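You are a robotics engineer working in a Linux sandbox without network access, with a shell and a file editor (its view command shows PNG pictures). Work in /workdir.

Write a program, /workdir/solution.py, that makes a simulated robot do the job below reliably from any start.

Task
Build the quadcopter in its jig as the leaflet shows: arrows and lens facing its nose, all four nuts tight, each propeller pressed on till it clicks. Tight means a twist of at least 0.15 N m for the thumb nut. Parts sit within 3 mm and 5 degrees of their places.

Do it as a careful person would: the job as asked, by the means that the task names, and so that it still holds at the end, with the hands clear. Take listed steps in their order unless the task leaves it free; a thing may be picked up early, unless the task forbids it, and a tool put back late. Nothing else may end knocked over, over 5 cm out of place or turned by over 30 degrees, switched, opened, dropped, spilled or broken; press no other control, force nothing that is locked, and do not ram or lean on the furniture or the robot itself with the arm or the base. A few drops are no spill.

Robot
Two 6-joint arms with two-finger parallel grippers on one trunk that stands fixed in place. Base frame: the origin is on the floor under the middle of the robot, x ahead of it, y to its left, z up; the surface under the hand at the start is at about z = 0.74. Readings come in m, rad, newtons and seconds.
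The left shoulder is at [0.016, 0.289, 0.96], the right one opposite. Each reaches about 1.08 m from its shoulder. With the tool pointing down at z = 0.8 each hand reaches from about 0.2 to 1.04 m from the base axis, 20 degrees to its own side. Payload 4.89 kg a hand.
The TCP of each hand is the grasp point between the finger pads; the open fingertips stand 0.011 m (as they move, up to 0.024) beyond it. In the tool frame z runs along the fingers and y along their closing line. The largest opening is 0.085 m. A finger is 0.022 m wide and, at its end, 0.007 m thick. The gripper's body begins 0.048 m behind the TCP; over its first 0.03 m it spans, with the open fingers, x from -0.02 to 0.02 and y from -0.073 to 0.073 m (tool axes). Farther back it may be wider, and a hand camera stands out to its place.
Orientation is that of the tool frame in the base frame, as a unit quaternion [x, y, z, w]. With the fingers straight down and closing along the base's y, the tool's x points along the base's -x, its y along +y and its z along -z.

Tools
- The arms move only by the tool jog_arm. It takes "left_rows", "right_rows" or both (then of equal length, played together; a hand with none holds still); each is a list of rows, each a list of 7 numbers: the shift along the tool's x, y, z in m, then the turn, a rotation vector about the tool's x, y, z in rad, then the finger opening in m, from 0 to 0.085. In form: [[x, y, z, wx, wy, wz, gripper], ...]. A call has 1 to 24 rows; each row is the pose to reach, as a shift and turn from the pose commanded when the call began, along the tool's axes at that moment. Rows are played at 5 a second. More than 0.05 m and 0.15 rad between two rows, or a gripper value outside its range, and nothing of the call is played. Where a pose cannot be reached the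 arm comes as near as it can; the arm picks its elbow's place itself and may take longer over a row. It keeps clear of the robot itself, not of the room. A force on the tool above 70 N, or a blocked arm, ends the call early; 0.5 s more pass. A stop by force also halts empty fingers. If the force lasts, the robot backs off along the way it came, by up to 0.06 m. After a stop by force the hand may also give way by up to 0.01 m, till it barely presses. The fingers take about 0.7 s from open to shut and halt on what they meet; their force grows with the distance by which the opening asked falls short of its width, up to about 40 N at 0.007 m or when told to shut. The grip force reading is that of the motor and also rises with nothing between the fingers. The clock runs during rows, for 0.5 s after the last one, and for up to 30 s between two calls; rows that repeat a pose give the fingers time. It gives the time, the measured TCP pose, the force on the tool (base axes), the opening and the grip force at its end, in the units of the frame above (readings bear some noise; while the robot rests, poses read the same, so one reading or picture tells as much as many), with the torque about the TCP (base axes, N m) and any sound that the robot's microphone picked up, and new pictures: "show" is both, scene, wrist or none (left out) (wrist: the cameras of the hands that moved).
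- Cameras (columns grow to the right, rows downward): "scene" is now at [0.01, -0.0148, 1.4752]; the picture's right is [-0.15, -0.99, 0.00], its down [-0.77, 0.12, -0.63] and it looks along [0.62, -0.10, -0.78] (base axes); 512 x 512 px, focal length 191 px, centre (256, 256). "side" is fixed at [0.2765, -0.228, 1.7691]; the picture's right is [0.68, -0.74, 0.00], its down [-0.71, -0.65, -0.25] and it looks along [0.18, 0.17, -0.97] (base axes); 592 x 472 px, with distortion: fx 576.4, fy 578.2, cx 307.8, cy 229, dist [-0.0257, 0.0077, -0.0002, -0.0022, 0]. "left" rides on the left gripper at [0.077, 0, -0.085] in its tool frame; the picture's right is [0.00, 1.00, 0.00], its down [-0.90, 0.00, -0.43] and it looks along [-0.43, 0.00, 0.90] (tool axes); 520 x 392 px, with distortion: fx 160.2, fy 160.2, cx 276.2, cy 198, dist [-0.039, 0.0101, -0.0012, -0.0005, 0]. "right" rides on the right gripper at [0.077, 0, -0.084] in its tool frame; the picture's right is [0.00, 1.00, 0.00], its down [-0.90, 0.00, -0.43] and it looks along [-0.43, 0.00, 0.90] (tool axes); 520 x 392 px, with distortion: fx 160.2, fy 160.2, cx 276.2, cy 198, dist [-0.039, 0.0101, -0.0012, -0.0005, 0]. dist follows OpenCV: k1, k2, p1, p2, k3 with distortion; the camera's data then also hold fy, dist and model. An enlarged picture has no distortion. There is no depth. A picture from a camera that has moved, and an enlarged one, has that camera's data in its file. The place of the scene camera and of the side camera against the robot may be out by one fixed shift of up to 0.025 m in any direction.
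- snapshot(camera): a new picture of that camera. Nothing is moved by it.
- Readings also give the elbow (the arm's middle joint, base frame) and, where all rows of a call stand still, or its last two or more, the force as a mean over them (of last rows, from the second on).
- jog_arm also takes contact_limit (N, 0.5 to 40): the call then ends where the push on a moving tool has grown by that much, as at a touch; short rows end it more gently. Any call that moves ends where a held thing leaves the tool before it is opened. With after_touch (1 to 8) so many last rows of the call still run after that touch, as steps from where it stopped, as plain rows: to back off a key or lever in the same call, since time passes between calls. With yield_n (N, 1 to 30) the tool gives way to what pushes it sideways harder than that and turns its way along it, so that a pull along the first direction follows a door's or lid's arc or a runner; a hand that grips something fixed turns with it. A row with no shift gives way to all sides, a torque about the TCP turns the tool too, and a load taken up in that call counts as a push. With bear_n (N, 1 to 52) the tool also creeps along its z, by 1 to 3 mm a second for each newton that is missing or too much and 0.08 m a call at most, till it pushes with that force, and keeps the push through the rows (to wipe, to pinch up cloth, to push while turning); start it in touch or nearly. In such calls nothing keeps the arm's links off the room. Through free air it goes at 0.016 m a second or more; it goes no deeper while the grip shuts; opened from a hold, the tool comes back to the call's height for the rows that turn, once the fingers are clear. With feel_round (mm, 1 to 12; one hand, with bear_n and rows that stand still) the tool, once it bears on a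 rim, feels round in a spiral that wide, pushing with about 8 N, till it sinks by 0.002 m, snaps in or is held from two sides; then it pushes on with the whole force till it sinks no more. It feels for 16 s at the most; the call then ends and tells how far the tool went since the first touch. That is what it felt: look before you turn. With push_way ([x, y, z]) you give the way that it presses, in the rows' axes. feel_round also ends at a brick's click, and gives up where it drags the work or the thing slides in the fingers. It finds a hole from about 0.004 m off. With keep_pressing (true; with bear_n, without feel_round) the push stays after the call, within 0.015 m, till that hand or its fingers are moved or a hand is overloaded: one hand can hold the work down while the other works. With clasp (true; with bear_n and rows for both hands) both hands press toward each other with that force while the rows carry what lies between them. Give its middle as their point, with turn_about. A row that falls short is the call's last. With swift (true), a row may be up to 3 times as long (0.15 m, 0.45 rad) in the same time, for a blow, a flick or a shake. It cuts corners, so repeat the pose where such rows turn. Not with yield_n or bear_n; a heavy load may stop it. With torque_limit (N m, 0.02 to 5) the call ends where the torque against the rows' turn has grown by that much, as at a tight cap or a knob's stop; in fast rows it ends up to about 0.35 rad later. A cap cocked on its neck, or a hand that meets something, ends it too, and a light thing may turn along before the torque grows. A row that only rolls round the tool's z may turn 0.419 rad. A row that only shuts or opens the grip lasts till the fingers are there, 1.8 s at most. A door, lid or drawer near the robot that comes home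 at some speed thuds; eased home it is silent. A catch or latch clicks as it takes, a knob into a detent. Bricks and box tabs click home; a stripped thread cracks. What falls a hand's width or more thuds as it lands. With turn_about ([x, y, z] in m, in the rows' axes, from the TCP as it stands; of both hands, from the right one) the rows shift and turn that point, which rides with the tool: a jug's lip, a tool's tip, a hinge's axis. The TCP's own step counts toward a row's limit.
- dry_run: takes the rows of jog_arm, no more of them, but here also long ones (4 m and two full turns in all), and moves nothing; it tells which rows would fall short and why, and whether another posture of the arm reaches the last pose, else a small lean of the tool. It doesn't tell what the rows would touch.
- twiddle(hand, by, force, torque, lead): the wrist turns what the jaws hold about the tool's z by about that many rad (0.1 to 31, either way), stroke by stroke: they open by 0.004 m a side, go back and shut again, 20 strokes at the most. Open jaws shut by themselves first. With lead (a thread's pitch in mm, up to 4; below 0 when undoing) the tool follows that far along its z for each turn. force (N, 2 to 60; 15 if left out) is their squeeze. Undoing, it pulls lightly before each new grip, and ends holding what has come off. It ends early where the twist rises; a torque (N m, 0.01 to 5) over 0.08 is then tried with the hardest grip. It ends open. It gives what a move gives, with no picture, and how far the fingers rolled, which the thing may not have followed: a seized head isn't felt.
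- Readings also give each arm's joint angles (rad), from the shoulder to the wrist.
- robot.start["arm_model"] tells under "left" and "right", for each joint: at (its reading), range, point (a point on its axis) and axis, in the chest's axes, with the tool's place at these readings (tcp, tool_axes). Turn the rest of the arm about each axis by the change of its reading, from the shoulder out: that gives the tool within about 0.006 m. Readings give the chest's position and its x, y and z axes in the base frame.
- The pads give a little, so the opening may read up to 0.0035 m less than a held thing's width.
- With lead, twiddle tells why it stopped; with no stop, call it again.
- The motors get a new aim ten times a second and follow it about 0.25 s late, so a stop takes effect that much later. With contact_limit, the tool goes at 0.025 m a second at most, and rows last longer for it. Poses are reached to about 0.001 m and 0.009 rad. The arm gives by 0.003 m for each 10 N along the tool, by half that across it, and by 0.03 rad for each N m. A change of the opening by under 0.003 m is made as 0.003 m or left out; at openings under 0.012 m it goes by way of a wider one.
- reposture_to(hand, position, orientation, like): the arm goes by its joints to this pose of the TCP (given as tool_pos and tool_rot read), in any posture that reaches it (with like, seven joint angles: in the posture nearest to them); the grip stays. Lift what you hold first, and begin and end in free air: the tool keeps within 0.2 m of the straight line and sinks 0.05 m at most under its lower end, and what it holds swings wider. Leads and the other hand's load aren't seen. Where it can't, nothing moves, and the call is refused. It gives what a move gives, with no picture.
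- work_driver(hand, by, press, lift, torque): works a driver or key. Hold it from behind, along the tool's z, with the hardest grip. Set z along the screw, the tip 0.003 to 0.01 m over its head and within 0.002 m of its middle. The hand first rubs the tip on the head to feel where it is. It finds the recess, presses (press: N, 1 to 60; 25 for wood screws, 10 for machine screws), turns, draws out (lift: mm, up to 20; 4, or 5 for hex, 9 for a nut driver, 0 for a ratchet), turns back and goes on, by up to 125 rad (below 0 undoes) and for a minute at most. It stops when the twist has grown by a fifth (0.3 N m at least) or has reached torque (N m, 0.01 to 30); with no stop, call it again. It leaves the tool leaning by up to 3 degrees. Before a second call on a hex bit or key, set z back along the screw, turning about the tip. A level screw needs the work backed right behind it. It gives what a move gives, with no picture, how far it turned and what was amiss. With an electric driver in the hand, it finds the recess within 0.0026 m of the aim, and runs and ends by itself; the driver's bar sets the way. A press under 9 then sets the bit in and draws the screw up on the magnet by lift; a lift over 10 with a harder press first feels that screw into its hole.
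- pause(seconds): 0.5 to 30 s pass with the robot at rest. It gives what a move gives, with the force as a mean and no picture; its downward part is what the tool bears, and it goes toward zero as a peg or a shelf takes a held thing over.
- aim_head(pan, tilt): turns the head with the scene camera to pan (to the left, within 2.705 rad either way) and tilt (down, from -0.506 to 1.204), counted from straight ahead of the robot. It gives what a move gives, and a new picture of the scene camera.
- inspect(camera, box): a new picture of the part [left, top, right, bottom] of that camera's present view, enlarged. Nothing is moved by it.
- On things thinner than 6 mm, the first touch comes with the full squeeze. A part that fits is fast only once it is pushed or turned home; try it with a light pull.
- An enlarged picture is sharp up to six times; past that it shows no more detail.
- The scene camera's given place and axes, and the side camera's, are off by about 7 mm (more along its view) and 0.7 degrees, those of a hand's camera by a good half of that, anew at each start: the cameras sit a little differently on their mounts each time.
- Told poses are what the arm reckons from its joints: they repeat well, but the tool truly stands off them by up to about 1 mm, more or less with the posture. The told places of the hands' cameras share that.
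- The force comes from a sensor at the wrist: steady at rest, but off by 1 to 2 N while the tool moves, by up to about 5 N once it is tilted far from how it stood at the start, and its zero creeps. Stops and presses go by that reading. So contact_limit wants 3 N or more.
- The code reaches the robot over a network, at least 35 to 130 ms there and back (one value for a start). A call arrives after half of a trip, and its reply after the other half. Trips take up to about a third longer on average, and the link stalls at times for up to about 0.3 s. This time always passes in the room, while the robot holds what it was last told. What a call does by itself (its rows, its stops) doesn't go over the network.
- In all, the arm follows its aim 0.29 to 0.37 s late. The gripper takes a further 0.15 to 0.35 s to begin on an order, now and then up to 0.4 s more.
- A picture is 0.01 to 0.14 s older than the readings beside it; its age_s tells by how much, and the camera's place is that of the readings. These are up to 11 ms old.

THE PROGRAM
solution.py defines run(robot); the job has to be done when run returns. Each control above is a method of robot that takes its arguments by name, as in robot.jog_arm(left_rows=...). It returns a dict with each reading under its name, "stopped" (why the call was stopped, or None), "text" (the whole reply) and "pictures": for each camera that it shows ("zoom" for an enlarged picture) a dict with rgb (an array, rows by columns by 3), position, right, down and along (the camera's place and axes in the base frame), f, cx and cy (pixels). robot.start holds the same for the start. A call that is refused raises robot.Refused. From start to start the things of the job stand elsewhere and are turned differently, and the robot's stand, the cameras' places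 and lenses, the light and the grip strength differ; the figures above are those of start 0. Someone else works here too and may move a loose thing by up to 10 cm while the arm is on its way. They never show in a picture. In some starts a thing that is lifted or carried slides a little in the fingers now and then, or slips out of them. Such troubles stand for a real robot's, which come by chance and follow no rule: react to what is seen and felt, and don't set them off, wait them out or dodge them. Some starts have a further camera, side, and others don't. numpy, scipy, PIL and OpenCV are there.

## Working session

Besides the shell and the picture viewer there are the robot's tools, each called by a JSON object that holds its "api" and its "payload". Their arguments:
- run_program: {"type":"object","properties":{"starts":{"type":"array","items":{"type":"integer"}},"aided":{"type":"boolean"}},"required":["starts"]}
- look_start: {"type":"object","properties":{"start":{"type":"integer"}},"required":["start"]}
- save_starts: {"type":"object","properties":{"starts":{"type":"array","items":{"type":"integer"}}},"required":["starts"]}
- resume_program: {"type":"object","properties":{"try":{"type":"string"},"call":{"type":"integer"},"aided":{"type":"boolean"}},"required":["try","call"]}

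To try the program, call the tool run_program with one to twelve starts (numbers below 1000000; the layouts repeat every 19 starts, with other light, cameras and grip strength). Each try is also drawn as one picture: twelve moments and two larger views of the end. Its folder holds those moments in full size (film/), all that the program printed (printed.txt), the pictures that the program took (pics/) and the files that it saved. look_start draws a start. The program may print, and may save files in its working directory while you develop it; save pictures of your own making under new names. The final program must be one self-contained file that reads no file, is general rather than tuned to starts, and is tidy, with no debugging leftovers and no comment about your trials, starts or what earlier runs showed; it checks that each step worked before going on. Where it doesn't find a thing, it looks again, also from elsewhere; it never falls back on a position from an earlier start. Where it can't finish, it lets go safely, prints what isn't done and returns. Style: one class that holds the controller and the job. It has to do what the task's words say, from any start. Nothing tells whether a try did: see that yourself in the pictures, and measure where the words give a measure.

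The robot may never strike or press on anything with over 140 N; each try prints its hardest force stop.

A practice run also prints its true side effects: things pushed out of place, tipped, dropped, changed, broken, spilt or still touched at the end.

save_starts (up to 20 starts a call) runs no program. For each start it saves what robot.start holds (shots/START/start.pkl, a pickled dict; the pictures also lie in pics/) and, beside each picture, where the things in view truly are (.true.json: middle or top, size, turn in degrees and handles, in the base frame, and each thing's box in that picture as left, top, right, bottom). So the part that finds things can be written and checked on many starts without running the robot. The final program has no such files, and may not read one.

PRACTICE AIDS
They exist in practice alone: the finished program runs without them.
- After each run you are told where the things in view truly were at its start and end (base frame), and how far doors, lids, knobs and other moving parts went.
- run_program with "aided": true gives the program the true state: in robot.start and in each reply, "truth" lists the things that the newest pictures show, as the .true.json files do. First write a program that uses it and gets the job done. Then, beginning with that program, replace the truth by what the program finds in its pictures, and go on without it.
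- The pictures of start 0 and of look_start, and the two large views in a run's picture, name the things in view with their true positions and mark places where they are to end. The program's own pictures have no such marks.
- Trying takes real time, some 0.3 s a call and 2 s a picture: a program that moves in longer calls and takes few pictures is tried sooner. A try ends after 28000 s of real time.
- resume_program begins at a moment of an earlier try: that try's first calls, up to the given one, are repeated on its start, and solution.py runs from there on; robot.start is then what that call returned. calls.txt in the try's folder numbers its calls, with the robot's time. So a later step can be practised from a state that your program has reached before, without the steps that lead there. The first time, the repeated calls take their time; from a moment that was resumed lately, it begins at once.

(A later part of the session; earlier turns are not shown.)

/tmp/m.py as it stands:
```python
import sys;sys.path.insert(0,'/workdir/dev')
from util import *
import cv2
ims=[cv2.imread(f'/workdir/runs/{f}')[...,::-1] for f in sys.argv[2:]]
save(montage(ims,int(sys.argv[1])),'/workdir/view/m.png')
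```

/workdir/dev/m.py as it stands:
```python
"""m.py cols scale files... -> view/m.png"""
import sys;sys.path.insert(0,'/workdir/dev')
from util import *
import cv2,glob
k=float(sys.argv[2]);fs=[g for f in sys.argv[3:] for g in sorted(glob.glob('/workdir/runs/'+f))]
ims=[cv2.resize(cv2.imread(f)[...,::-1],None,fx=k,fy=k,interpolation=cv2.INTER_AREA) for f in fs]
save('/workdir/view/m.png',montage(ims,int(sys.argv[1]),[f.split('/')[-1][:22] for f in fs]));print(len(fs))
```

```bash
cd /workdir && cat src/b_vision.py
```

```text
# ---------------------------------------------------------------- pictures

class View:
    """An undistorted picture with the pose of its camera (x right, y down, z along)."""

    def __init__(self, picture, mount=None, cast=(0, 0)):
        axes = np.stack([picture["right"], picture["down"], picture["along"]], 1)
        self.told = Pose(picture["position"], Rotation.from_matrix(axes).as_matrix())
        self.camera = self.told @ (mount or Pose())
        self.f = float(picture["f"])
        self.centre = np.array([picture["cx"], picture["cy"]], float) - 0.5
        self.rgb = np.asarray(picture["rgb"])
        self.size = np.array(self.rgb.shape[1::-1])
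        self.tone = cv2.GaussianBlur(np.sqrt(self.rgb.astype(np.float32) / 255), (0, 0), 0.9)
        self.cast = np.asarray(cast)
        self.blockers = []
        self.behind_hand = np.zeros(self.size[::-1], bool)

    @cached_property
    def colours(self):
        tint = chroma(self.rgb) - self.cast
        cell = np.clip(tint * 100 + 200.5, 0, 399).astype(int)
        colours = COLOUR_TABLE[cell[..., 0], cell[..., 1]]
        light = 255 * self.tone ** 2
        red, green, blue = light.transpose(2, 0, 1)
        shade = light.max(2) / np.median(light.max(2))
        colours[(colours == GREY) & (shade > 0.72)] = PALE
        colours[(colours == WOOD) & (shade < 0.45)] = BLACK
        colours[(colours == WOOD) & (red > 243) & (tint[..., 0] > 0.245)] = ORANGE
        colours[(green > 195) & (np.abs(red - green) < 14) & (blue > 0.76 * green)] = WHITE
        colours[light.max(2) < 32] = BLACK
        colours[self.behind_hand] = KNOWN
        return colours

    def pixels(self, points):
        local = (np.asarray(points) - self.camera.p) @ self.camera.R
        return self.f * local[..., :2] / np.maximum(local[..., 2:], 1e-3) + self.centre

    def rays(self, pixels):
        flat = (np.asarray(pixels, float) - self.centre) / self.f
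        return unit(np.concatenate([flat, np.ones_like(flat[..., :1])], -1) @ self.camera.R.T)

    def on_level(self, pixels, height):
        rays = self.rays(pixels)
        return self.camera.p + rays * ((height - self.camera.p[2]) / rays[..., 2:])

    def scale(self, point):
        """Pixels to a metre at that point."""
        return self.f / max((point - self.camera.p) @ self.camera.R[:, 2], 0.05)

    def inside(self, pixels, margin=0):
        return np.all((pixels >= margin) & (pixels <= self.size - 1 - margin), -1)

    def shows(self, point, radius):
        """Whether a disc round a point lies in the picture and clear of the hand."""
        pixels = self.pixels(point + np.c_[circle(radius, sides=8), np.zeros(8)])
        u, v = np.round(pixels).astype(int).T
        return bool(self.inside(pixels).all() and not self.behind_hand[v, u].any())

    def blocked(self, points):
        covered = np.zeros(len(points), bool)
        for model, pose in self.blockers:
            back = pose.inv()
            covered |= model.hidden(back(points), back(self.camera.p))
        return covered

    def silhouette(self, solids, pose, margin=0.0):
        mask = np.zeros(self.size[::-1], np.uint8)
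        for solid in solids:
            corners = np.clip(self.pixels(pose(solid.corners)), -5000, 5000)
            cv2.fillConvexPoly(mask, cv2.convexHull(np.round(corners).astype(np.int32)), 1)
        if margin:
            mask = cv2.dilate(mask, disc(margin * self.scale(pose.p)))
        return mask > 0

    def ring(self, solids, pose, inner, outer):
        return self.silhouette(solids, pose, outer) & ~self.silhouette(solids, pose, inner)

    def explain(self, model, pose, margin=1.5 * MM):
        """Takes the pixels that show a known thing out of the search for others."""
        if not self.inside(self.pixels(pose(model.centre)), -model.radius * self.scale(pose.p)):
            return
        for paint in {solid.paint for solid in model.solids}:
            mask = self.silhouette([s for s in model.solids if s.paint == paint], pose, margin)
            agrees = EVIDENCE[paint] > -1
            agrees[[MAT, WOOD]], agrees[[GREY, PALE, BLACK]] = False, True
            self.colours[mask & agrees[self.colours]] = KNOWN

    def block(self, model, pose):
        """Takes a thing that stands in front out of the picture."""
        self.blockers.append((model, pose))
        self.colours[self.silhouette(model.solids, pose, MM)] = KNOWN

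    def blobs(self, colours, height):
        """Middle and area of each patch of these colours, taken to lie at that height."""
        scale = self.scale(self.on_level(self.size / 2, height))
        mask = cv2.morphologyEx(np.isin(self.colours, colours).astype(np.uint8), cv2.MORPH_OPEN, disc(MM * scale))
        _, _, stats, middles = cv2.connectedComponentsWithStats(cv2.morphologyEx(mask, cv2.MORPH_CLOSE, disc(MM * scale)))
        places = self.on_level(middles[1:], height)
        return [(p, area / self.scale(p) ** 2) for p, area in zip(places, stats[1:, cv2.CC_STAT_AREA])]


# ---------------------------------------------------------------- fitting by colour

class ColourMatch:
    """Rates many poses of a model at once by the picture's colours under its surface."""

    def __init__(self, view, model):
        self.view, self.skin = view, model.skin
        maps = [cv2.GaussianBlur(EVIDENCE_TABLE[paint][view.colours], (0, 0), 1.5) for paint in self.skin.paints]
        self.maps = np.pad(maps, [(0, 0), (1, 1), (1, 1)])

    def __call__(self, centres, turns):
        """For each pose, the area that agrees less the area that does not, and the whole area shown."""
        skin, view = self.skin, self.view
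        toward = unit(np.einsum("hji,hj->hi", turns, view.camera.p - centres)).astype(np.float32)
        weights = np.maximum(toward @ skin.normals.T, 0) * skin.shows[np.argmax(toward @ skin.directions.T, 1)]
        local = (view.camera.R.T @ turns).astype(np.float32) @ skin.points.T
        local += ((centres - view.camera.p) @ view.camera.R)[..., None].astype(np.float32)
        zoom = np.float32(view.f) / local[:, 2]
        u, v = (np.clip(local[:, k] * zoom + np.float32(view.centre[k] + 1.5), 0, view.size[k] + 1).astype(np.int32)
                for k in (0, 1))
        return skin.area * (weights * self.maps[skin.paint, v, u]).sum(1), skin.area * weights.sum(1)


def search_poses(model, views, guess, turns, floor=None, axial=False):
    """Evolves poses round a guess of the model's middle. Returns the best distinct ones.

    With floor (a height) the model is kept resting on it, as one picture gives no depth.
    """
    matches = [ColourMatch(view, model) for view in views]
    random = np.random.default_rng(0)
    offsets = (model.corners - model.centre)[::3].T
    eye = views[0].camera.p
    depths = np.array([0.0] if floor is not None else [-0.014, -0.007, 0, 0.007, 0.014])
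    centres = np.repeat(guess + depths[:, None] * unit(guess - eye), len(turns), 0)
    turns = np.tile(turns, (len(depths), 1, 1))
    reach = max(4 * MM, model.radius / 5)
    for keep, brood, share in [(40, 16, 1.0), (24, 24, 0.7), (12, 40, 0.45), (8, 48, 0.3), (6, 48, 0.18),
                               (5, 48, 0.1), (5, 48, 0.05), (4, 1, 0.0)]:
        if floor is not None:
            heights = floor - (turns[:, 2] @ offsets).min(1)
            centres = eye + (centres - eye) * ((heights - eye[2]) / (centres[:, 2] - eye[2]))[:, None]
        scores = sum(match(centres, turns)[0] for match in matches)
        best = []
        while len(best) < keep and np.isfinite(scores.max()):
            best.append(np.argmax(scores))
            products = (turns * turns[best[-1]]).sum(1)
            scores[(products[:, 2] if axial else (products.sum(1) - 1) / 2) > 0.9] = -np.inf
        steps = share * random.normal(size=(len(best), brood, 6)) * random.integers(0, 2, (len(best), brood, 6))
        steps[:, 0] = 0
        steps = steps.reshape(-1, 6)
        centres = np.repeat(centres[best], brood, 0) + reach * steps[:, :3]
        turns = turn(0.25 * steps[:, 3:]) @ np.repeat(turns[best], brood, 0)
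    return [Pose(centre - R @ model.centre, R) for centre, R in zip(centres, turns)]


def colour_fit(model, pose, views, cap=np.inf):
    """The share of the model's outline that has its colours, less that of its surroundings.

    Telling marks count several times over, but no more than cap.
    """
    points, normals, paints, _ = model.fine_points
    own = EVIDENCE[model.solids[0].paint] >= 1
    shares = []
    for view in views:
        eye = pose.inv()(view.camera.p)
        weights, pixels = normals @ unit(eye - model.centre), view.pixels(pose(points))
        seen = np.flatnonzero((weights > 0) & view.inside(pixels))
        seen = seen[~model.hidden(points[seen] + 0.1 * MM * normals[seen], eye)]
        u, v = np.round(pixels[seen]).astype(int).T
        counts = weights[seen] * (view.colours[v, u] != KNOWN)
        votes = np.minimum(EVIDENCE_TABLE[paints[seen], view.colours[v, u]], cap)
        agreed = counts @ votes / max(counts.sum(), 0.6 * weights[seen].sum(), 1)
        ring = view.ring(model.bodies, pose, 1.5 * MM, 4 * MM)
        shares.append(agreed - own[view.colours[ring]].sum() / max(ring.sum(), 1))
    return float(np.mean(shares))


# ---------------------------------------------------------------- fitting by edges

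class EdgeSearch:
    """The strength of the picture's edges across each visible edge sample of a model."""

    def __init__(self, view, model, pose, spread):
        index = model.visible(pose.inv()(view.camera.p))
        points = pose(model.points[index])
        keep = view.inside(view.pixels(points), 3) & ~view.blocked(points)
        index, self.points = index[keep], points[keep]
        self.count = len(index)
        if not self.count:
            return
        pixels = view.pixels(self.points)
        along = unit(view.pixels(self.points + 1e-4 * model.tangents[index] @ pose.R.T) - pixels)
        across = along[:, ::-1] * [1, -1]
        self.gain = np.stack([np.einsum("ij,ij->i", view.pixels(self.points + 1e-5 * e) - pixels, across)
                              for e in (X, Y, Z)], 1) / 1e-5
        self.spread = max(spread * view.scale(pose.p), 0.8)
        half = int(np.ceil(2.5 * self.spread)) + 3
        steps = np.arange(-half, half + 1)
        line = pixels[:, None] + steps[None, :, None] * across[:, None]
        profile = sum(sample(view.tone, line + k * along[:, None]) for k in (-1.5, 0, 1.5)) / 3
        slope = np.linalg.norm(profile[:, 2:] - profile[:, :-2], axis=2)
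        before, here, after = slope[:, :-2], slope[:, 1:-1], slope[:, 2:]
        bulge = np.maximum(2 * here - before - after, 1e-6)
        self.offsets = steps[2:-2] + np.clip((after - before) / (2 * bulge), -0.5, 0.5)
        noise = max(0.012, 1.5 * float(np.median(slope)))
        self.peaks = np.where((here >= before) & (here > after), here ** 2 / (here ** 2 + (2 * noise) ** 2), 0)
        self.pull = self.peaks * np.sqrt(here)

    def match(self, expected):
        """The likeliest edge near each expected offset: its offset and its weight."""
        near = np.exp(-0.5 * ((self.offsets - expected[:, None]) / self.spread) ** 2)
        best = np.arange(self.count), np.argmax(self.pull * near, 1)
        return self.offsets[best], self.peaks[best] * near[best]

    def jacobian(self, origin):
        return np.c_[self.gain, np.cross(self.points - origin, self.gain)]


def solve_edges(terms, stiffness, away):
    """The step that lays (search, jacobian) pairs on their edges, and the share of edges met."""
    step = np.zeros(len(away))
    for _ in range(4):
        A, b, met = stiffness.copy(), -stiffness @ away, 0.0
        for search, J in terms:
            offset, weight = search.match(J @ step)
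            A += J.T @ (J * weight[:, None]) / 4
            b += J.T @ (offset * weight) / 4
            met += weight.sum()
        step = np.linalg.solve(A, b)
    return step, met / max(1, sum(search.count for search, _ in terms))


def leeway(shift, twist, axes=np.eye(3), pivot=np.zeros(3)):
    """The stiffness of a prior pose, from its leeway along and about three axes through a pivot."""
    moves = np.block([[axes.T, axes.T @ np.cross(pivot, np.eye(3))], [np.zeros((3, 3)), axes.T]])
    return moves.T @ np.diag(1 / np.r_[np.ones(3) * shift, np.ones(3) * twist] ** 2) @ moves


def fit_edges(model, prior, views, spreads, stiffness, start=None):
    """Slides a model onto the pictures' edges, looking ever less far (mm) for them."""
    pose, support = start or prior, 0.0
    for spread in spreads:
        searches = [EdgeSearch(view, model, pose, spread * MM) for view in views]
        step, support = solve_edges([(s, s.jacobian(pose.p)) for s in searches if s.count],
                                    stiffness, prior.step_to(pose))
        pose = pose.nudged(step)
    return pose, support


def fit_mount(model, pose, views):
    """Finds how a hand camera sits on its mount from pictures of one level thing."""
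    mount, support = Pose(), 0.0
    stiffness = np.diag(1 / np.array([0.01] * 3 + [0.002, 0.002, 0.05] + [0.004] * 3 + [0.008] * 3) ** 2)
    for spread in (6, 5, 4, 3, 2, 1.5, 1, 0.6, 0.4, 0.3, 0.2):
        terms = []
        for view in views:
            view.camera = view.told @ mount
            search = EdgeSearch(view, model, pose, spread * MM)
            if search.count:
                moved = -search.jacobian(view.camera.p)
                terms.append((search, np.c_[search.jacobian(pose.p), moved[:, :3] @ view.told.R,
                                            moved[:, 3:] @ view.told.R]))
        away = np.r_[0, 0, 0, np.cross(Z, pose.R[:, 2]), Pose().step_to(mount)]
        step, support = solve_edges(terms, stiffness, away)
        pose, mount = pose.nudged(step[:6]), mount.nudged(step[6:])
    return mount, pose, support
```

```bash
cd /workdir && for s in 100 96 102 103 104 106 108 109 110 113; do echo "--- $s"; grep -B2 "SETBACK" runs/015_start$s/log.txt | grep -v "^--" | grep "SETBACK\|gripped\|inhand\|lowered" | cut -c1-170; done
```

```text
--- 100
 368.3 c261    gripped d [ 0.1  0.3 -0. ] [-0.  -0.  -0.5] own c1.01 s0.51 F[ 0.1 -0.1  0.3] w24.0 g31
 372.3 c264    inhand d [-1.4  0.4  6.4] [-0.1 -4.7  0.2] own c0.27 s0.45 
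 372.3 c264  !! SETBACK in insert : the camera has shifted in the fingers
 476.6 c341  !! SETBACK in relocate : the sleeve is no longer where it was
--- 96
2015.5 c932    inhand d [-0.   1.2  0.7] [ 0.   0.  -1.3] own c0.01 s0.18 
2015.5 c932  !! SETBACK in insert : the rear left propeller has shifted in the fingers
--- 102
 653.2 c450  !! SETBACK in grip : the sleeve was not gripped squarely
--- 103
--- 104
--- 106
 225.2 c133    lowered to 45.6 (rest 0.0) F[ 0.4 -1.4  1.3] w12.7 g17
 226.2 c134  !! SETBACK in insert : the front left arm does not go in
 925.2 c586    gripped d [-0. -0.  0.] [ 0.  0. -0.] own c0.00 s0.00 F[-0.6 -0.8 -0.3] w12.0 g38
 928.5 c588  !! SETBACK in grip : the sleeve was not gripped squarely
1773.1 c843    gripped d [ 0.   0.1 -0. ] [-0. -0. -0.] own c-0.20 s0.28 F[-0.3  0.5 -4.2] w19.5 g28
1776.5 c845  !! SETBACK in grip : the thumb nut was not gripped squarely
1845.4 c888    gripped d [ 0.7 -0.1 -0.5] [ 0.2 -0.   0.3] own c0.29 s0.57 F[-0.2  0.8 -2.7] w19.2 g28
1848.7 c890  !! SETBACK in grip : the thumb nut was not gripped squarely
--- 108
 369.2 c254  !! SETBACK in handiest : there is no room for the fingers
 709.0 c487  !! SETBACK in grip : the sleeve was not gripped squarely
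--- 109
--- 110
--- 113
```

```bash
cd /workdir && python dev/m.py 4 0.7 '015_start100/s0261_grip*' '015_start100/s0264_held*' '015_start96/s0932_held*' '015_start102/s04[45]*_grip*' '015_start106/s0586_grip*' '015_start106/s0843_grip*' '015_start106/s0888_grip*' '015_start108/s048[0-7]_grip*' '015_start106/s01[23]*_held*' '015_start100/s0341*' '015_start96/s092*_grip*'; sed -n '/== front left arm/,/does not go in/p' runs/015_start106/log.txt | tail -32 | cut -c1-200
```

```text
10
2335.6 c1110   settle miss [ 0.3 -0.1 -0. ]
2337.9 c1111    # jog_arm {'contact_limit': 5} stopped in row 9 (right hand): touch tip z 43.7 F[ 0.4 -0.1  2. ] w0.0 g28
2339.8 c1112    # jog_arm {'bear_n': 15}  tip z 43.2 F[-0.4 -1.9 15.4] w0.0 g28
2341.7 c1113    # jog_arm {'bear_n': 25} heard: snap tip z 42.6 F[-2.3 -1.1 25.3] w0.0 g28
2345.2 c1116   examine OK green propeller [-90.5 -91.6 25.6] tilt 0.1 yaw 44.5 c0.98 s0.44 l0.29 d [0.6 0.5 0. ]
2345.2 c1116 == rear left propeller
2347.8 c1118   WORK r [0.5 0. ] [ 1.6 -0.9 -0.2  0.4]
2357.3 c1122   settle miss [ 0.1 -0.1  0.2]
2363.2 c1126   PINCH
2365.7 c1128   WORK r [0.6 0.1] [ 0.7 -1.6 -1.1 -0.6]
2365.7 c1128   chose right orange propeller [-117.7 -256.1 -4.5] tilt 0.1 yaw 89.8 c0.99 s0.48 l0.59
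2371.8 c1131   reloc 1 orange propeller [-116.0 -256.3 -4.0] tilt 0.1 yaw 89.7 c0.99 s0.40 l0.50
2371.8 c1133   plan cost 2.6 fit w15 open 24 tilt 0 head 1.56 tip [0.  0.  1.5] -> [-91.9 91.9 25.6] tilt 0.0 yaw 135.0 tilt 0 head 2.35
2374.1 c1135   reloc 2 orange propeller [-115.9 -256.6 -4.3] tilt 0.0 yaw -90.3 c0.98 s0.37 l0.40
2374.1 c1136   plan cost 2.6 fit w15 open 24 tilt 0 head 1.56 tip [0.  0.  1.5] -> [-91.9 91.9 25.6] tilt 0.0 yaw -45.0 tilt 0 head 2.35
2381.8 c1140   settle miss [-0.2 -0.3 -0.3]
2384.5 c1143   gripped d [ 0.5 -0.1  0. ] [ 0.  -0.  -0.2] own c0.94 s0.40 F[-0.4 -0.5  0.5] w14.8 g28
2389.4 c1146   shaft -91.3 91.4 moved [-0.2 -0.5]
2391.5 c1149   inhand d [-0.1  0.1  0.5] [ 0.1 -0.1  0.1] own c0.96 s0.38 
2395.4 c1153   settle miss [-0.2  0.1 -0.5]
2398.3 c1154    # jog_arm {'contact_limit': 7} stopped in row 10 (right hand): touch tip z 32.8 F[-0.2 -0.3  1.2] w14.8 g28
2398.3 c1154   lowered to 30.9 (rest 30.6) F[-0.2 -0.3  1.2] w14.8 g28
2405.8 c1160   settle miss [ 0.3 -0.6  0.1]
2408.1 c1161    # jog_arm {'contact_limit': 5} stopped in row 9 (right hand): touch tip z 44.0 F[-0.5 -0.6  2. ] w0.0 g31
2410.0 c1162    # jog_arm {'bear_n': 15}  tip z 42.9 F[-0.7 -0.8 15.3] w0.0 g28
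2411.9 c1163    # jog_arm {'bear_n': 25} heard: snap tip z 42.3 F[-5.2 -6.4 26.5] w0.0 g28
2415.4 c1166   examine OK orange propeller [-91.1 91.8 25.6] tilt 0.1 yaw -44.7 c0.99 s0.45 l0.40 d [0.2 0.4 0. ]
2420.6 c1168   WORK r [0.8 0. ] [ 0.4 -1.6 -1.  -1.1]
2430.5 c1172   settle miss [ 0.3 -0.2  0.1]
2436.4 c1176   PINCH
2439.1 c1178   WORK r [ 0.5 -0. ] [ 1.1 -1.4 -0.8 -0.3]
2444.9 c1179 END real 4068 s
```

View /workdir/view/m.png

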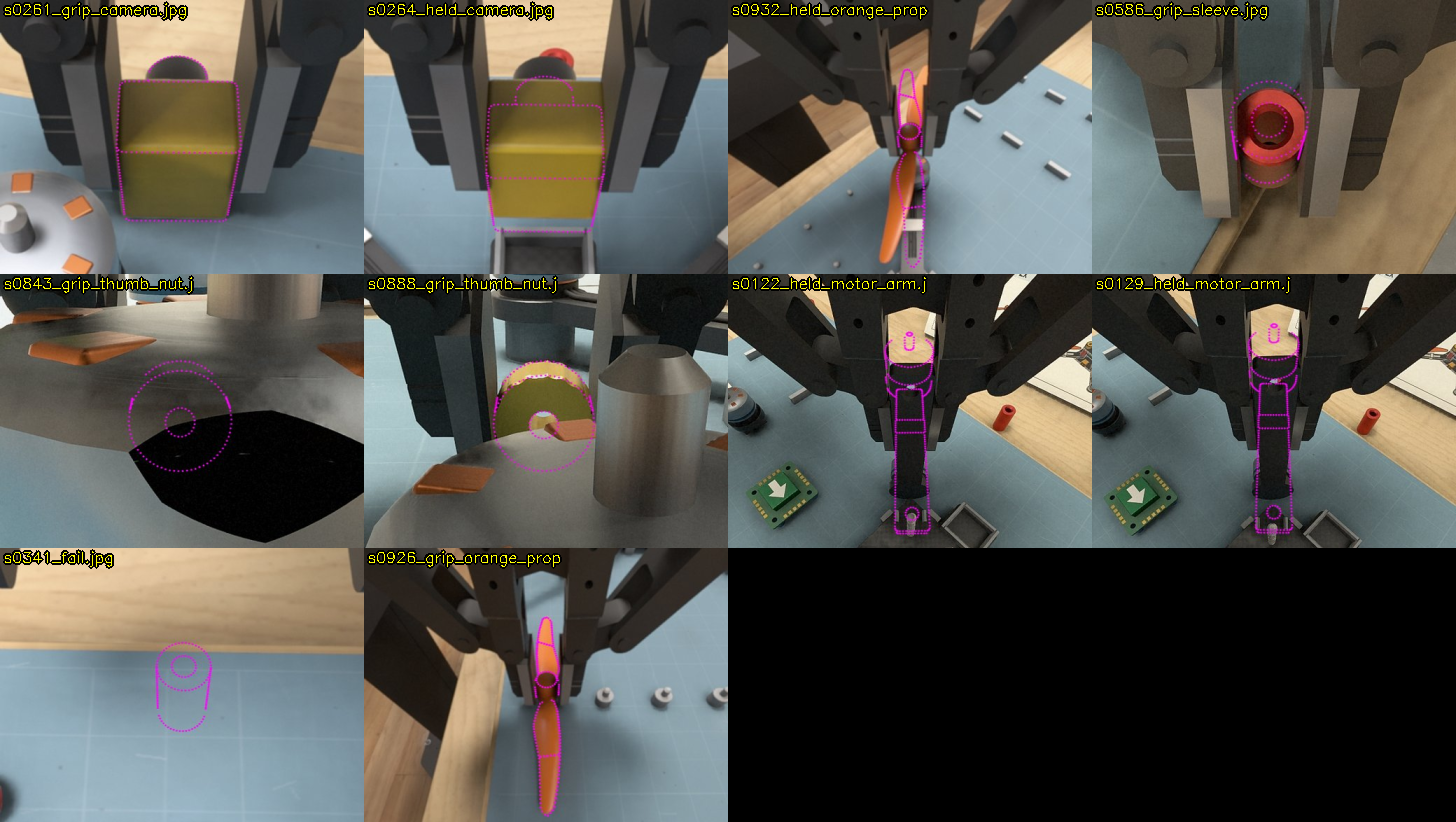

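```bash
cd /workdir && awk '$1>150 && $1<262' runs/015_start106/log.txt | grep -v "settle miss" | cut -c1-190 | head -50; echo; awk '$1>890 && $1<945' runs/015_start106/log.txt | grep -v "settle miss"| cut -c1-190 | head -20;  grep "identify" runs/015_start106/log.txt | grep -i "top plate" | cut -c1-170
```

```text
 156.0 c113    inhand d [-0.1  0.9  2. ] [-0.2  0.   0.3] own c0.52 s0.24 
 161.2 c118     # jog_arm {'contact_limit': 7} stopped in row 4 (left hand): touch tip z 45.9 F[ 0.1 -1.7  2.7] w16.1 g24
 161.2 c118    lowered to 48.6 (rest 0.0) F[ 0.1 -1.7  2.7] w16.1 g24
 178.3 c119     # jog_arm {'bear_n': 9, 'feel_round': 2} the left tool went since the first touch: [-0.001, -0.0011, -0.0006] tip z 45.4 F[ 2.  -0.1  5.3] w16.1 g24
 179.7 c120     # jog_arm {'contact_limit': 7} stopped in row 4 (left hand): touch tip z 45.6 F[1.8 0.2 1.5] w16.1 g24
 179.7 c120    lowered to 47.9 (rest 0.0) F[1.8 0.2 1.5] w16.1 g24
 180.7 c122    inhand d [-0.4 -0.8  1.9] [-0.1  0.  -0.7] own c0.60 s0.24 
 184.4 c125     # jog_arm {'contact_limit': 7} stopped in row 5 (left hand): touch tip z 45.4 F[-0.2 -0.3  0.8] w16.1 g24
 184.4 c125    lowered to 46.2 (rest 0.0) F[-0.2 -0.3  0.8] w16.1 g24
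 201.7 c126     # jog_arm {'bear_n': 9, 'feel_round': 3} the left tool went since the first touch: [0.0017, 0.0021, -0.0014] tip z 43.4 F[-2.3 -0.5  7. ] w16.1 g24
 203.1 c127     # jog_arm {'contact_limit': 7} stopped in row 4 (left hand): touch tip z 43.6 F[ 0.5 -0.3  1.2] w16.1 g24
 203.1 c127    lowered to 44.6 (rest 0.0) F[ 0.5 -0.3  1.2] w16.1 g24
 204.2 c129    inhand d [ 0.4  1.  -3.3] [-0.   0.2  0.8] own c0.58 s0.25 
 206.5 c131     # jog_arm {'contact_limit': 7} stopped in row 3 (left hand): touch tip z 44.1 F[-0.2  0.3  0.6] w16.1 g24
 206.5 c131    lowered to 48.0 (rest 0.0) F[-0.2  0.3  0.6] w16.1 g24
 223.8 c132     # jog_arm {'bear_n': 9, 'feel_round': 4} the left tool went since the first touch: [-0.0001, 0.0002, -0.0023] tip z 41.4 F[ 0.  -1.4  6. ] w13.3 g17
 225.2 c133     # jog_arm {'contact_limit': 7} stopped in row 4 (left hand): touch tip z 41.6 F[ 0.4 -1.4  1.3] w12.7 g17
 225.2 c133    lowered to 45.6 (rest 0.0) F[ 0.4 -1.4  1.3] w12.7 g17
 226.2 c134  !! SETBACK in insert : the front left arm does not go in
 226.2 c134  RECOVER; last located motor arm [47.3 300.2 -5.0] tilt 0.1 yaw -90.0 c0.92 s0.60 l0.54
 231.9 c138     # jog_arm {'contact_limit': 5} stopped in row 3 (left hand): touch tip z 30.5 F[-0.1  0.9 -0.2] w14.0 g32
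 233.1 c139     # jog_arm {'contact_limit': 4} stopped in row 3 (left hand): touch tip z 30.4 F[-0.1  0.5  0.3] w14.0 g32
 236.1 c141    set down motor arm [19.6 111.5 34.2] tilt 0.6 yaw 44.8 c0.92 s0.60 l0.54
 238.7 c145    identify [ 61.8 126.3  -6. ] no: motor arm [89.0 71.9 77.1] tilt 79.8 yaw 130.6 c0.40 s0.41 l0.15
 238.7 c145  == front left arm
 240.7 c147    WORK l [-0.3 -0.3] []
 240.7 c147    chose left motor arm [-4.4 299.8 -5.2] tilt 0.0 yaw -90.0 c0.70 s0.58 l0.54
 244.8 c150    reloc 1 motor arm [-4.3 299.7 -4.8] tilt 0.0 yaw -90.0 c0.99 s0.63 l0.71
 244.8 c152    identify [ 48.1 295.1  -6. ] no: thumb nut [46.8 304.3 -3.2] tilt 90.0 yaw -3.3 c-0.79 s0.35 l0.11
 244.8 c153    plan cost 0.8 fit w16 open 25 tilt 0 head -1.57 tip [48.  0. -5.] -> [27.0 27.0 -0.0] tilt 0.0 yaw 45.0 tilt 0 head 0.78
 247.5 c155    reloc 2 motor arm [-4.4 299.8 -5.2] tilt 0.0 yaw -90.1 c0.94 s0.56 l0.57
 247.5 c156    plan cost 0.8 fit w16 open 25 tilt 0 head -1.57 tip [48.  0. -5.] -> [27.0 27.0 -0.0] tilt 0.0 yaw 45.0 tilt 0 head 0.78
 259.5 c165    gripped d [ 0.1 -0.1  0. ] [ 0.  -0.  -0.1] own c0.88 s0.45 F[-0.9  0.2 -0.1] w16.1 g23

 896.5 c566    lowered to 4.8 (rest 6.0) F[-1.3  0.8  4.8] w12.0 g25
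 900.1 c569    examine OK sleeve [27.5 -26.9 6.0] tilt 0.0 yaw -14.9 c0.56 s0.52 l1.81 d [ 0.5  0.1 -0. ]
 900.1 c569  == rear right sleeve
 903.0 c571    WORK l [0.1 0. ] [ 1.2 -1.1 -0.5 -0.5]
 903.0 c571    chose left sleeve [-153.6 210.0 -14.2] tilt 0.0 yaw 0.0 c0.86 s0.66 l0.38
 908.2 c574    reloc 1 sleeve [-152.7 209.9 -14.2] tilt 0.0 yaw 0.0 c1.04 s0.57 l1.88
 908.2 c576    plan cost 13.6 MAT w13 open 22 tilt 25 head -1.05 tip [-3.2  5.5  6.1] -> [-57.1 144.9 -14.1] tilt 0.0 yaw 67.5 tilt 25 head 0.13
 913.5 c578    reloc 2 sleeve [-152.8 209.5 -16.7] tilt 0.0 yaw 0.0 c0.96 s0.73 l1.84
 913.5 c579    plan cost 13.6 MAT w13 open 22 tilt 25 head -1.05 tip [-3.2  5.5  6.1] -> [-57.1 144.9 -14.1] tilt 0.0 yaw 67.5 tilt 25 head 0.13
 925.2 c586    gripped d [-0. -0.  0.] [ 0.  0. -0.] own c0.00 s0.00 F[-0.6 -0.8 -0.3] w12.0 g38
 928.5 c588  !! SETBACK in grip : the sleeve was not gripped squarely
 928.5 c588  RECOVER; last located sleeve [-152.8 209.5 -16.7] tilt 0.0 yaw 0.0 c0.96 s0.73 l1.84
 934.9 c593    identify [-235.4  132.8   -6. ] no: top plate [-241.4 133.5 7.9] tilt 180.0 yaw -11.3 c0.16 s0.25 l0.56
 934.9 c593  == rear right sleeve
 937.9 c595    WORK l [ 0.3 -0.1] [ 1.  -1.  -0.3 -0.6]
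 937.9 c595    chose left sleeve [130.9 298.9 -14.3] tilt 0.0 yaw 0.0 c0.95 s0.56 l0.41
 943.1 c598    reloc 1 sleeve [130.7 298.0 -14.2] tilt 0.0 yaw 0.0 c1.06 s0.56 l1.89
 943.1 c600    plan cost 0.6 fit w13 open 22 tilt 0 head 0.52 tip [ 0.  0. 14.] -> [-27.0 -27.0 6.0] tilt 0.0 yaw 0.0 tilt 0 head 0.52
  37.9 c22     identify [  76.9 -291.2   -5.5] top plate [92.6 -277.6 -1.9] tilt 0.1 yaw 0.1 c0.66 s0.52 l0.32
 460.6 c309    identify [-208.1  204.6   -6. ] top plate [-227.3 182.1 -15.7] tilt 180.0 yaw 179.8 c0.53 s0.29 l0.98
 502.0 c333    identify [-214.9  349.2   -6. ] top plate [-204.8 332.0 22.9] tilt 145.2 yaw -157.6 c0.63 s0.33 l0.29
 934.9 c593    identify [-235.4  132.8   -6. ] no: top plate [-241.4 133.5 7.9] tilt 180.0 yaw -11.3 c0.16 s0.25 l0.56
 978.6 c626    identify [-226.9  164.    -6. ] no: top plate [-223.7 155.6 12.5] tilt 179.9 yaw -0.3 c0.33 s0.29 l1.18
```

```bash
cd /workdir && cat src/c_kit.py
```

```text
# ---------------------------------------------------------------- the kit

CORNERS = [(1, 1), (1, -1), (-1, -1), (-1, 1)]
OVERTURNED = Pose(R=turn(X * np.pi))
MAT_SIZE, MAT_THICKNESS, MAT_BELOW_FRAME = np.array([0.306, 0.696]), 14 * MM, 13.5 * MM
MOTOR = 91.7    # mm along an arm, from its hole


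def frame_model():
    solids = [Solid(oblong(91.9, 91.9, corner=3), -3, 0, "grey", edges="t"),
              Solid(arrow(25.4, 32.9, 40.7, 5, 13.3), 0, 0, "white"),
              Solid(oblong(14.7, 15.7, -42, corner=0.8), 0, 7.6, "amber", edges="t"),
              Solid(oblong(22.2, 30, 55.05), 0, 8, "grey", edges="t"),
              Solid(oblong(18.6, 26.4, 55.05), 8, 8, "grey")]
    for quarter in (upright(yaw=yaw) for yaw in around(4)):
        solids += [Solid(circle(2.5, 27, 27, 16), 0, 42.3, "steel", place=quarter, edges="s"),
                   Solid(circle(1.5, 27, 27, 16), 43.3, 43.3, "steel", place=quarter),
                   Solid(circle(1.5, 15.25, 15.25, 12), 0, 21, "steel", place=quarter, edges="s")]
    return Model(solids, 1.5)


def jig_model():
    """The rests for the motors, and the stops that hold the frame."""
    return Model([Solid(outline, -13.5, top, "grey", place=upright(yaw=yaw), edges="t") for yaw in around(4)
                  for outline, top in ((circle(11, 91.95, 91.95), -0.2), (oblong(3.8, 9.9, 48.4, 24), -0.6),
                                       (oblong(3.8, 9.9, 48.4, -24), -0.6))], 1.5)


def arm_model():
    return Model([Solid(oblong(88, 16, 36, corner=1.5), 0, 6, "grey", edges="tb"),
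                  Solid(circle(3.1, sides=16), 6, 6, "hole"),
                  Solid(circle(15, MOTOR), 0, 6, "grey", edges="sb"),
                  Solid(circle(12, MOTOR), 6, 11.3, "steel", edges=""),
                  Solid(circle(14, MOTOR), 11.3, 23.6, "steel"),
                  Solid(circle(14, MOTOR), 23.6, 25.6, "steel", top=circle(11.9, MOTOR), edges=""),
                  Solid(circle(2.5, MOTOR, 0, 16), 25.6, 32, "steel", edges="sb"),
                  Solid(circle(1.5, MOTOR, 0, 12), 33, 33, "steel"),
                  Solid(oblong(9, 16.3, 49.8), 0, 7.8, "white", edges="t")], 1.5)


def board_model(width, block, height, paint):
    k = block / 22
    solids = [Solid(oblong(width, width, corner=2.5), 7.1, 8.7, paint),
              Solid(oblong(block - 0.4, block - 0.4, corner=0.5), 8.7, height, paint, edges="t"),
              Solid(arrow(-8.95 * k, -0.1, 8.95 * k, 5.85 * k, 15.3 * k), height, height, "white")]
    for sx, sy in CORNERS:
        solids += [Solid(circle(1.9, 15.25 * sx, 15.25 * sy, 12), 8.7, 8.7, "hole"),
                   Solid(circle(3.2, 15.25 * sx, 15.25 * sy, 12), 0, 7.1, "leg", edges="sb")]
    return Model(solids)


def camera_model():
    forward = Pose([0, 0, 17 * MM], turn(Y * np.pi / 2))
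    return Model([Solid(oblong(17.6, 23.6, corner=1.4), 0.35, 25.65, "yellow"),
                  Solid(circle(7), 8.9, 17.9, "lens", top=circle(6.5), place=forward)])


def sleeve_model():
    return Model([Solid(circle(6.5), 0.2, 24.8, "red"), Solid(circle(2.9), 24.8, 24.8, "hole"),
                  Solid(circle(2.9), -0.2, -0.2, "hole", place=OVERTURNED)])


def plate_model():
    return Model([Solid(oblong(72, 72, corner=6), 0, 3.1, "grey", edges="t"),
                  Solid(oblong(17.85, 17.85, corner=1), 3.1, 11, "cream", edges="tb"),
                  Solid(oblong(12.9, 12.9), 11, 11, "cream"),
                  Solid(oblong(72, 72, corner=6), 0, 0, "grey", place=OVERTURNED)]
                 + [Solid(circle(2.9, 27 * sx, 27 * sy, 16), z, z, "hole", place=side)
                    for sx, sy in CORNERS for z, side in ((3.1, Pose()), (0, OVERTURNED))])


def nut_model():
    return Model([Solid(circle(9.6), 4, 14, "brass"), Solid(circle(6.4), 0, 4, "brass", edges="sb"),
                  Solid(circle(2.75), 14, 14, "hole"), Solid(circle(2.75), 0, 0, "hole", place=OVERTURNED)])


def propeller_model(paint, sense):
    root = [(7, -4.3), (15, -7.1), (23, -8.6), (32, -7.1), (44, -4.4), (44, 8.1), (32, 8.2), (15, 6.8), (7, 4.3)]
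    end = [(44, -4.2), (72, -2.4), (75.5, 0.8), (72, 4.6), (58, 7), (44, 8.1)]
    pitched = Pose([0, 0, 3.3 * MM], turn(X * 0.315 * sense))
    return Model([Solid(circle(7.5), 0, 12, paint, edges="s"),
                  Solid(circle(7.5), 12, 16, paint, top=circle(6.1), edges="ts"),
                  Solid(circle(2.5), 0, 0, "hole", place=OVERTURNED)]
                 + [Solid(np.array(piece)[::sense] * [1, sense], -0.15, 0.15, paint, place=upright(yaw=yaw) @ pitched,
                          edges="tb") for yaw in around(2) for piece in (root, end)], 2)


@dataclass
class Grip:
    """Two opposite faces that the pads can take: in mm, in the part's frame."""
    axis: np.ndarray
    width: float
    low: tuple
    high: tuple

    @property
    def patch(self):
        """Points midway between the faces, spread over the box from low to high."""
        return np.unique(list(itertools.product(*np.linspace(self.low, self.high, 9).T)), axis=0) * MM


@dataclass(eq=False)
class Kind:
    """A sort of part and how it is handled."""
    name: str
    model: Model
    colours: tuple      # by which it is first spotted
    grips: list         # the first serves for fitting it
    tips: list          # where the fingertips may stand for fitting, best first (mm)
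    headings: int       # how many ways round the hand may hold it for fitting
    symmetry: int       # how many ways round it may sit; 0 for any
    rests: list         # the sides that it may have up, each with the turns left to do from there
    guises: list = ()   # moves after which it looks much the same
    slack: float = 0.0  # the tilt from which it falls upright when it is let go

    def resting_side(self, pose):
        """The side that is nearest to being up in that pose, and the turns left to do from there."""
        if not self.symmetry and abs(pose.R[2, 2]) < 0.7:
            return unit(pose.R[2] * [1, 1, 0]), 1
        return max(self.rests, key=lambda rest: pose.R[2] @ rest[0])

    def turn_between(self, a, b):
        """The angle between two poses, as far as it shows on such a part."""
        if self.symmetry:
            return min(np.linalg.norm(a.step_to(b @ upright(yaw=yaw))[3:]) for yaw in around(self.symmetry))
        angle = angle_between(a.R[:, 2], b.R[:, 2])
        return min(angle, np.pi - angle) if self is SLEEVE else angle

    @cached_property
    def first_turns(self):
        """Orientations from which a search starts: each way of resting, and a spread of others."""
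        yaws = around(24 if self.model.radius < 0.04 else 48)
        resting = [turn(Z * yaw) @ turn(swing(up, Z)) for up, _ in self.rests for yaw in yaws]
        return np.concatenate([resting, Rotation.random(500, 0).as_matrix()])

    @cached_property
    def area(self):
        """The area of its outline, as seen from somewhere above."""
        skin = self.model.skin
        return skin.area * np.mean(np.sum(np.maximum(skin.directions @ skin.normals.T, 0) * skin.shows, 1)[:12])


def turns_about(height, *vectors):
    return [Pose().turned(vector, Z * height * MM) for vector in vectors]


def square_grips(width, z0, z1):
    half = width / 2
    return [Grip(Y, width, (-half, 0, z0), (half, 0, z1)), Grip(X, width, (0, -half, z0), (0, half, z1))]


def board(name, width, block, height, paint, colour):
    return Kind(name, board_model(width, block, height, paint), (colour,),
                square_grips(block, 9, height) + square_grips(width, 7.9, 7.9), [(0, 0, 9.5), (0, 0, 11)], 4, 1,
                FLAT, turns_about(0, *np.outer(around(4)[1:], Z)), 1.36)


def propeller(name, paint, colour, sense):
    return Kind(name, propeller_model(paint, sense), (colour,),
                [Grip(Y, 15, (0, 0, 0), (0, 0, 12)), Grip(Z, 16, (-4, -4, 8), (4, 4, 8))], [(0, 0, 1.5)], 2, 2,
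                FLAT, turns_about(3.3, X * np.pi), 1.3)


FLAT = [(Z, 0), (-Z, 2)]
BARE_FRAME = frame_model()
FRAME = Kind("frame in its jig", joined([(BARE_FRAME, Pose()), (jig_model(), Pose())]), NEUTRAL, [], [], 0, 1, FLAT[:1])
ARM = Kind("motor arm", arm_model(), NEUTRAL,
           [Grip(Y, 16, (37, 0, 0), (59, 0, 6)), Grip(X, 28, (MOTOR, 0, 11.5), (MOTOR, 0, 23.5))],
           [(48, 0, -5), (48, 0, -1), (48, 0, 1.2), (26, 0, 1.2)], 2, 1, FLAT + [(Y, 1), (-Y, 1)], slack=0.6)
ESC = board("speed controller", 41, 22, 15, "green", GREEN)
CONTROLLER = board("flight controller", 38, 20, 17, "blue", BLUE)
CAMERA = Kind("camera", camera_model(), (YELLOW,),
              [Grip(Y, 24, (-8, 0, 1), (8, 0, 25)), Grip(X, 27, (4.5, -5, 12), (4.5, 5, 22)),
               Grip(Z, 26, (-8, -11, 13), (8, 11, 13))],
              [(0, 0, 12)], 2, 1, FLAT + [(X, 1), (-X, 1), (Y, 1), (-Y, 1), (turn(-Y * 0.85) @ Z, 1)],
              [a @ b for a in turns_about(13, 0 * Z, Z * np.pi) for b in turns_about(13, *np.outer(around(4), X))][1:])
SLEEVE = Kind("sleeve", sleeve_model(), (RED,), [Grip(Y, 13, (0, 0, 1), (0, 0, 24)), Grip(Z, 25, (-4, -4, 12.5), (4, 4, 12.5))],
              [(0, 0, 14), (0, 0, 17)], 24, 0, [(Z, 0), (-Z, 0), (X, 1), (-X, 1)])
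PLATE = Kind("top plate", plate_model(), NEUTRAL, square_grips(18, 3.5, 11) + square_grips(72, 1.5, 1.5),
             [(0, 0, 3.9), (0, 0, 5.5)], 4, 4, FLAT, slack=1.36)
NUT = Kind("thumb nut", nut_model(), (YELLOW, WHITE), [Grip(Y, 19.4, (0, 0, 4.5), (0, 0, 13.5)), Grip(Z, 14, (-4, -4, 7), (4, 4, 7))],
           [(0, 0, 4)], 24, 0, FLAT + [(X, 1), (-X, 1)], turns_about(9, X * np.pi))
GREEN_PROPELLER = propeller("green propeller", "lime", LIME, -1)
ORANGE_PROPELLER = propeller("orange propeller", "orange", ORANGE, 1)
PROPELLERS = (GREEN_PROPELLER, ORANGE_PROPELLER)
RACKED, RACK_HEIGHT = (ARM, PLATE, *PROPELLERS), 8.5 * MM


@dataclass(eq=False)
class Seat:
    """A place in the quadcopter. Heights are in mm above the frame's top."""
    name: str
    kind: Kind
    x: float
    y: float
    height: float       # of the part when it is home
    entry: float        # where it meets its post, pin or cradle
    rest: float         # where it comes to rest before it is screwed or pressed home
    yaw: float = 0.0
    carrier: "Seat" = None
    fast: bool = False  # whether its nut has come tight, or its propeller has clicked
    pose: Pose = None   # as measured once the part is there, from the frame

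    @property
    def inside(self):
        """The height under which the part has found its way in."""
        return max(self.entry - 6, (self.entry + self.rest) / 2)

    def pose_at(self, height):
        return upright(np.array([self.x, self.y, height]) * MM, self.yaw)

    def carries(self, pose):
        """Whether a nut or propeller in that pose is on its post or shaft."""
        x, y, height = pose.p / MM
        return (self.rest > self.height and np.hypot(x - self.x, y - self.y) < 3
                and self.height - 4 < height < self.entry - 1 and pose.R[2, 2] > 0.98)

    def holds(self, pose, share=1.0):
        """Whether a part in that pose is home and fast, within a share of the leeway allowed."""
        if self.rest > self.height and not self.fast:
            return False
        if self.carrier:
            return self.carries(pose)
        home, centre = self.pose_at(self.height), self.kind.model.centre
        return (np.linalg.norm(pose(centre) - home(centre)) < share * 2.6 * MM
                and self.kind.turn_between(pose, home) < share * np.radians(4.5))


def leaflet_steps():
    """All seats, in the order of the leaflet."""
    names = ["front left", "front right", "rear right", "rear left"]
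    posts = [(name, 27 * sx, 27 * sy, np.arctan2(sy, sx)) for name, (sx, sy) in zip(names, CORNERS)]
    arms = [Seat(f"{name} arm", ARM, x, y, 0, 43.3, 0, yaw) for name, x, y, yaw in posts]
    return (arms
            + [Seat("speed controller", ESC, 0, 0, 0, 23, 0), Seat("flight controller", CONTROLLER, 0, 0, 8.7, 23, 8.7),
               Seat("camera", CAMERA, 55, 0, 0, 8, 0)]
            + [Seat(f"{name} sleeve", SLEEVE, x, y, 6, 43.3, 6) for name, x, y, _ in posts]
            + [Seat("top plate", PLATE, 0, 0, 31, 43.3, 31)]
            + [Seat(f"{name} nut", NUT, x, y, 34, 43.3, 38.2) for name, x, y, _ in posts]
            + [Seat(f"{name} propeller", kind, 91.85 * np.sign(x), 91.85 * np.sign(y), 25.6, 33, 30.6, yaw, arm)
               for (name, x, y, yaw), kind, arm in zip(posts, PROPELLERS * 2, arms)])


@dataclass(eq=False)
class Part:
    kind: Kind
    pose: Pose
    colour: float = 1.0     # how well the pictures' colours
    support: float = 1.0    # and edges agree with it
    lead: float = 1.0       # by how much it beats the best other orientation
    tries: int = 0

    @property
    def likely(self):
        return bool(self.colour > 0.42 and self.support > 0.15 and self.colour + self.support > 0.8)

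    @property
    def middle(self):
        return self.pose(self.kind.model.centre)

    def overlaps(self, other):
        return np.linalg.norm(self.middle - other.middle) < max(0.011, 0.35 * self.kind.model.radius * (self.kind is other.kind))


def locate(kind, views, guess, ground, floors, known=()):
    """The part of that kind, above the ground, that best explains the pictures round a guess of its middle.

    It is sought resting at each height in floors (None: at any height), and in the known poses.
    """
    model, stereo, found = kind.model, len(views) > 1, []

    def refine(starts):
        colours = [colour_fit(model, pose, views) for pose in starts]
        least = max(colours + [colour for _, colour, _, _ in found]) - 0.35
        for pose in (pose for pose, colour in zip(starts, colours) if colour > least):
            up, turns_left = kind.resting_side(pose)
            level = pose.turned(swing(pose.R @ up, Z), pose(model.centre))
            for start, twist, bonus in [(pose, 0.08, 0), (level, [0.002, 0.002, 0.05], 0.15 if stereo or turns_left else 0.27)]:
                if angle_between(start.R @ up, pose.R @ up) < 0.45:
                    fitted, support = fit_edges(model, start, views, (1.5, 1, 0.6, 0.4),
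                                                leeway([2 * MM, 2 * MM, 2 * MM if stereo else 0.5 * MM], twist))
                    colour = colour_fit(model, fitted, views)
                    sunk = np.clip((ground - fitted(model.corners)[:, 2].min()) / MM - 2, 0, 4)
                    found.append((colour + support + bonus - 0.15 * sunk, colour, support, fitted))
        return max(found, key=lambda entry: entry[0])

    pose = refine([*known, *(pose for floor in floors for pose in
                             search_poses(model, views, guess, kind.first_turns, floor, axial=not kind.symmetry))])[3]
    score, colour, support, pose = refine([pose @ guise for guise in kind.guises])
    rivals = [rival for rival, _, _, other in found if kind.turn_between(pose, other) > 0.6]
    if kind is SLEEVE and pose.R[2, 2] < 0:
        pose = pose.turned(pose.R[:, 0] * np.pi, pose(model.centre))
    if not kind.symmetry:
        pose = Pose(pose.p, turn(swing(Z, pose.R[:, 2])))
    return Part(kind, pose, colour, support, lead=score - max(rivals, default=0))
```

```bash
cd /workdir && awk '$1>130 && $1<160' runs/015_start106/log.txt | grep -v "settle miss" | cut -c1-190 | head -20; ls runs/015_start106 | grep "s01[0-9][0-9]" | tr '\n' ' '; python dev/m.py 3 1.0 '015_start106/s0110*' '015_start106/s0113*' '015_start106/s0122*' '015_start106/s0129*' '015_start106/s0134*' '015_start106/s0145*'
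```

```text
 130.6 c94     set down speed controller [-21.2 120.6 -13.9] tilt 0.1 yaw -89.9 c0.91 s0.68 l0.16
 130.6 c94   == front left arm
 132.8 c96     WORK l [ 0.2 -0.2] []
 132.8 c96     chose left motor arm [48.3 300.8 -6.5] tilt 0.5 yaw -89.6 c0.58 s0.64 l0.49
 137.0 c99     reloc 1 motor arm [47.3 300.2 -5.3] tilt 0.0 yaw -90.0 c1.00 s0.63 l0.69
 137.0 c101    plan cost 0.8 fit w16 open 25 tilt 0 head -1.57 tip [48.  0. -5.] -> [27.0 27.0 -0.0] tilt 0.0 yaw 45.0 tilt 0 head 0.78
 139.3 c103    reloc 2 motor arm [47.3 300.2 -5.0] tilt 0.1 yaw -90.0 c0.92 s0.60 l0.54
 139.3 c104    plan cost 0.8 fit w16 open 25 tilt 0 head -1.57 tip [48.  0. -5.] -> [27.0 27.0 -0.0] tilt 0.0 yaw 45.0 tilt 0 head 0.78
 148.9 c110    gripped d [ 0.  -0.2  0. ] [ 0.  -0.  -0.2] own c0.89 s0.44 F[ 0.2  0.  -0.1] w16.1 g23
 156.0 c113    inhand d [-0.1  0.9  2. ] [-0.2  0.   0.3] own c0.52 s0.24 
s0103_loc_motor_arm.jpg s0110_grip_motor_arm.jpg s0113_held_motor_arm.jpg s0122_held_motor_arm.jpg s0129_fail.jpg s0129_held_motor_arm.jpg s0145_idno.jpg s0150_loc_motor_arm.jpg s0152_idno.jpg s0155_loc_motor_arm.jpg s0165_grip_motor_arm.jpg s0168_held_motor_arm.jpg s0184_loc_motor_arm.jpg s0186_id.jpg s0189_loc_motor_arm.jpg s0196_grip_motor_arm.jpg s0199_held_motor_arm.jpg 6
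```

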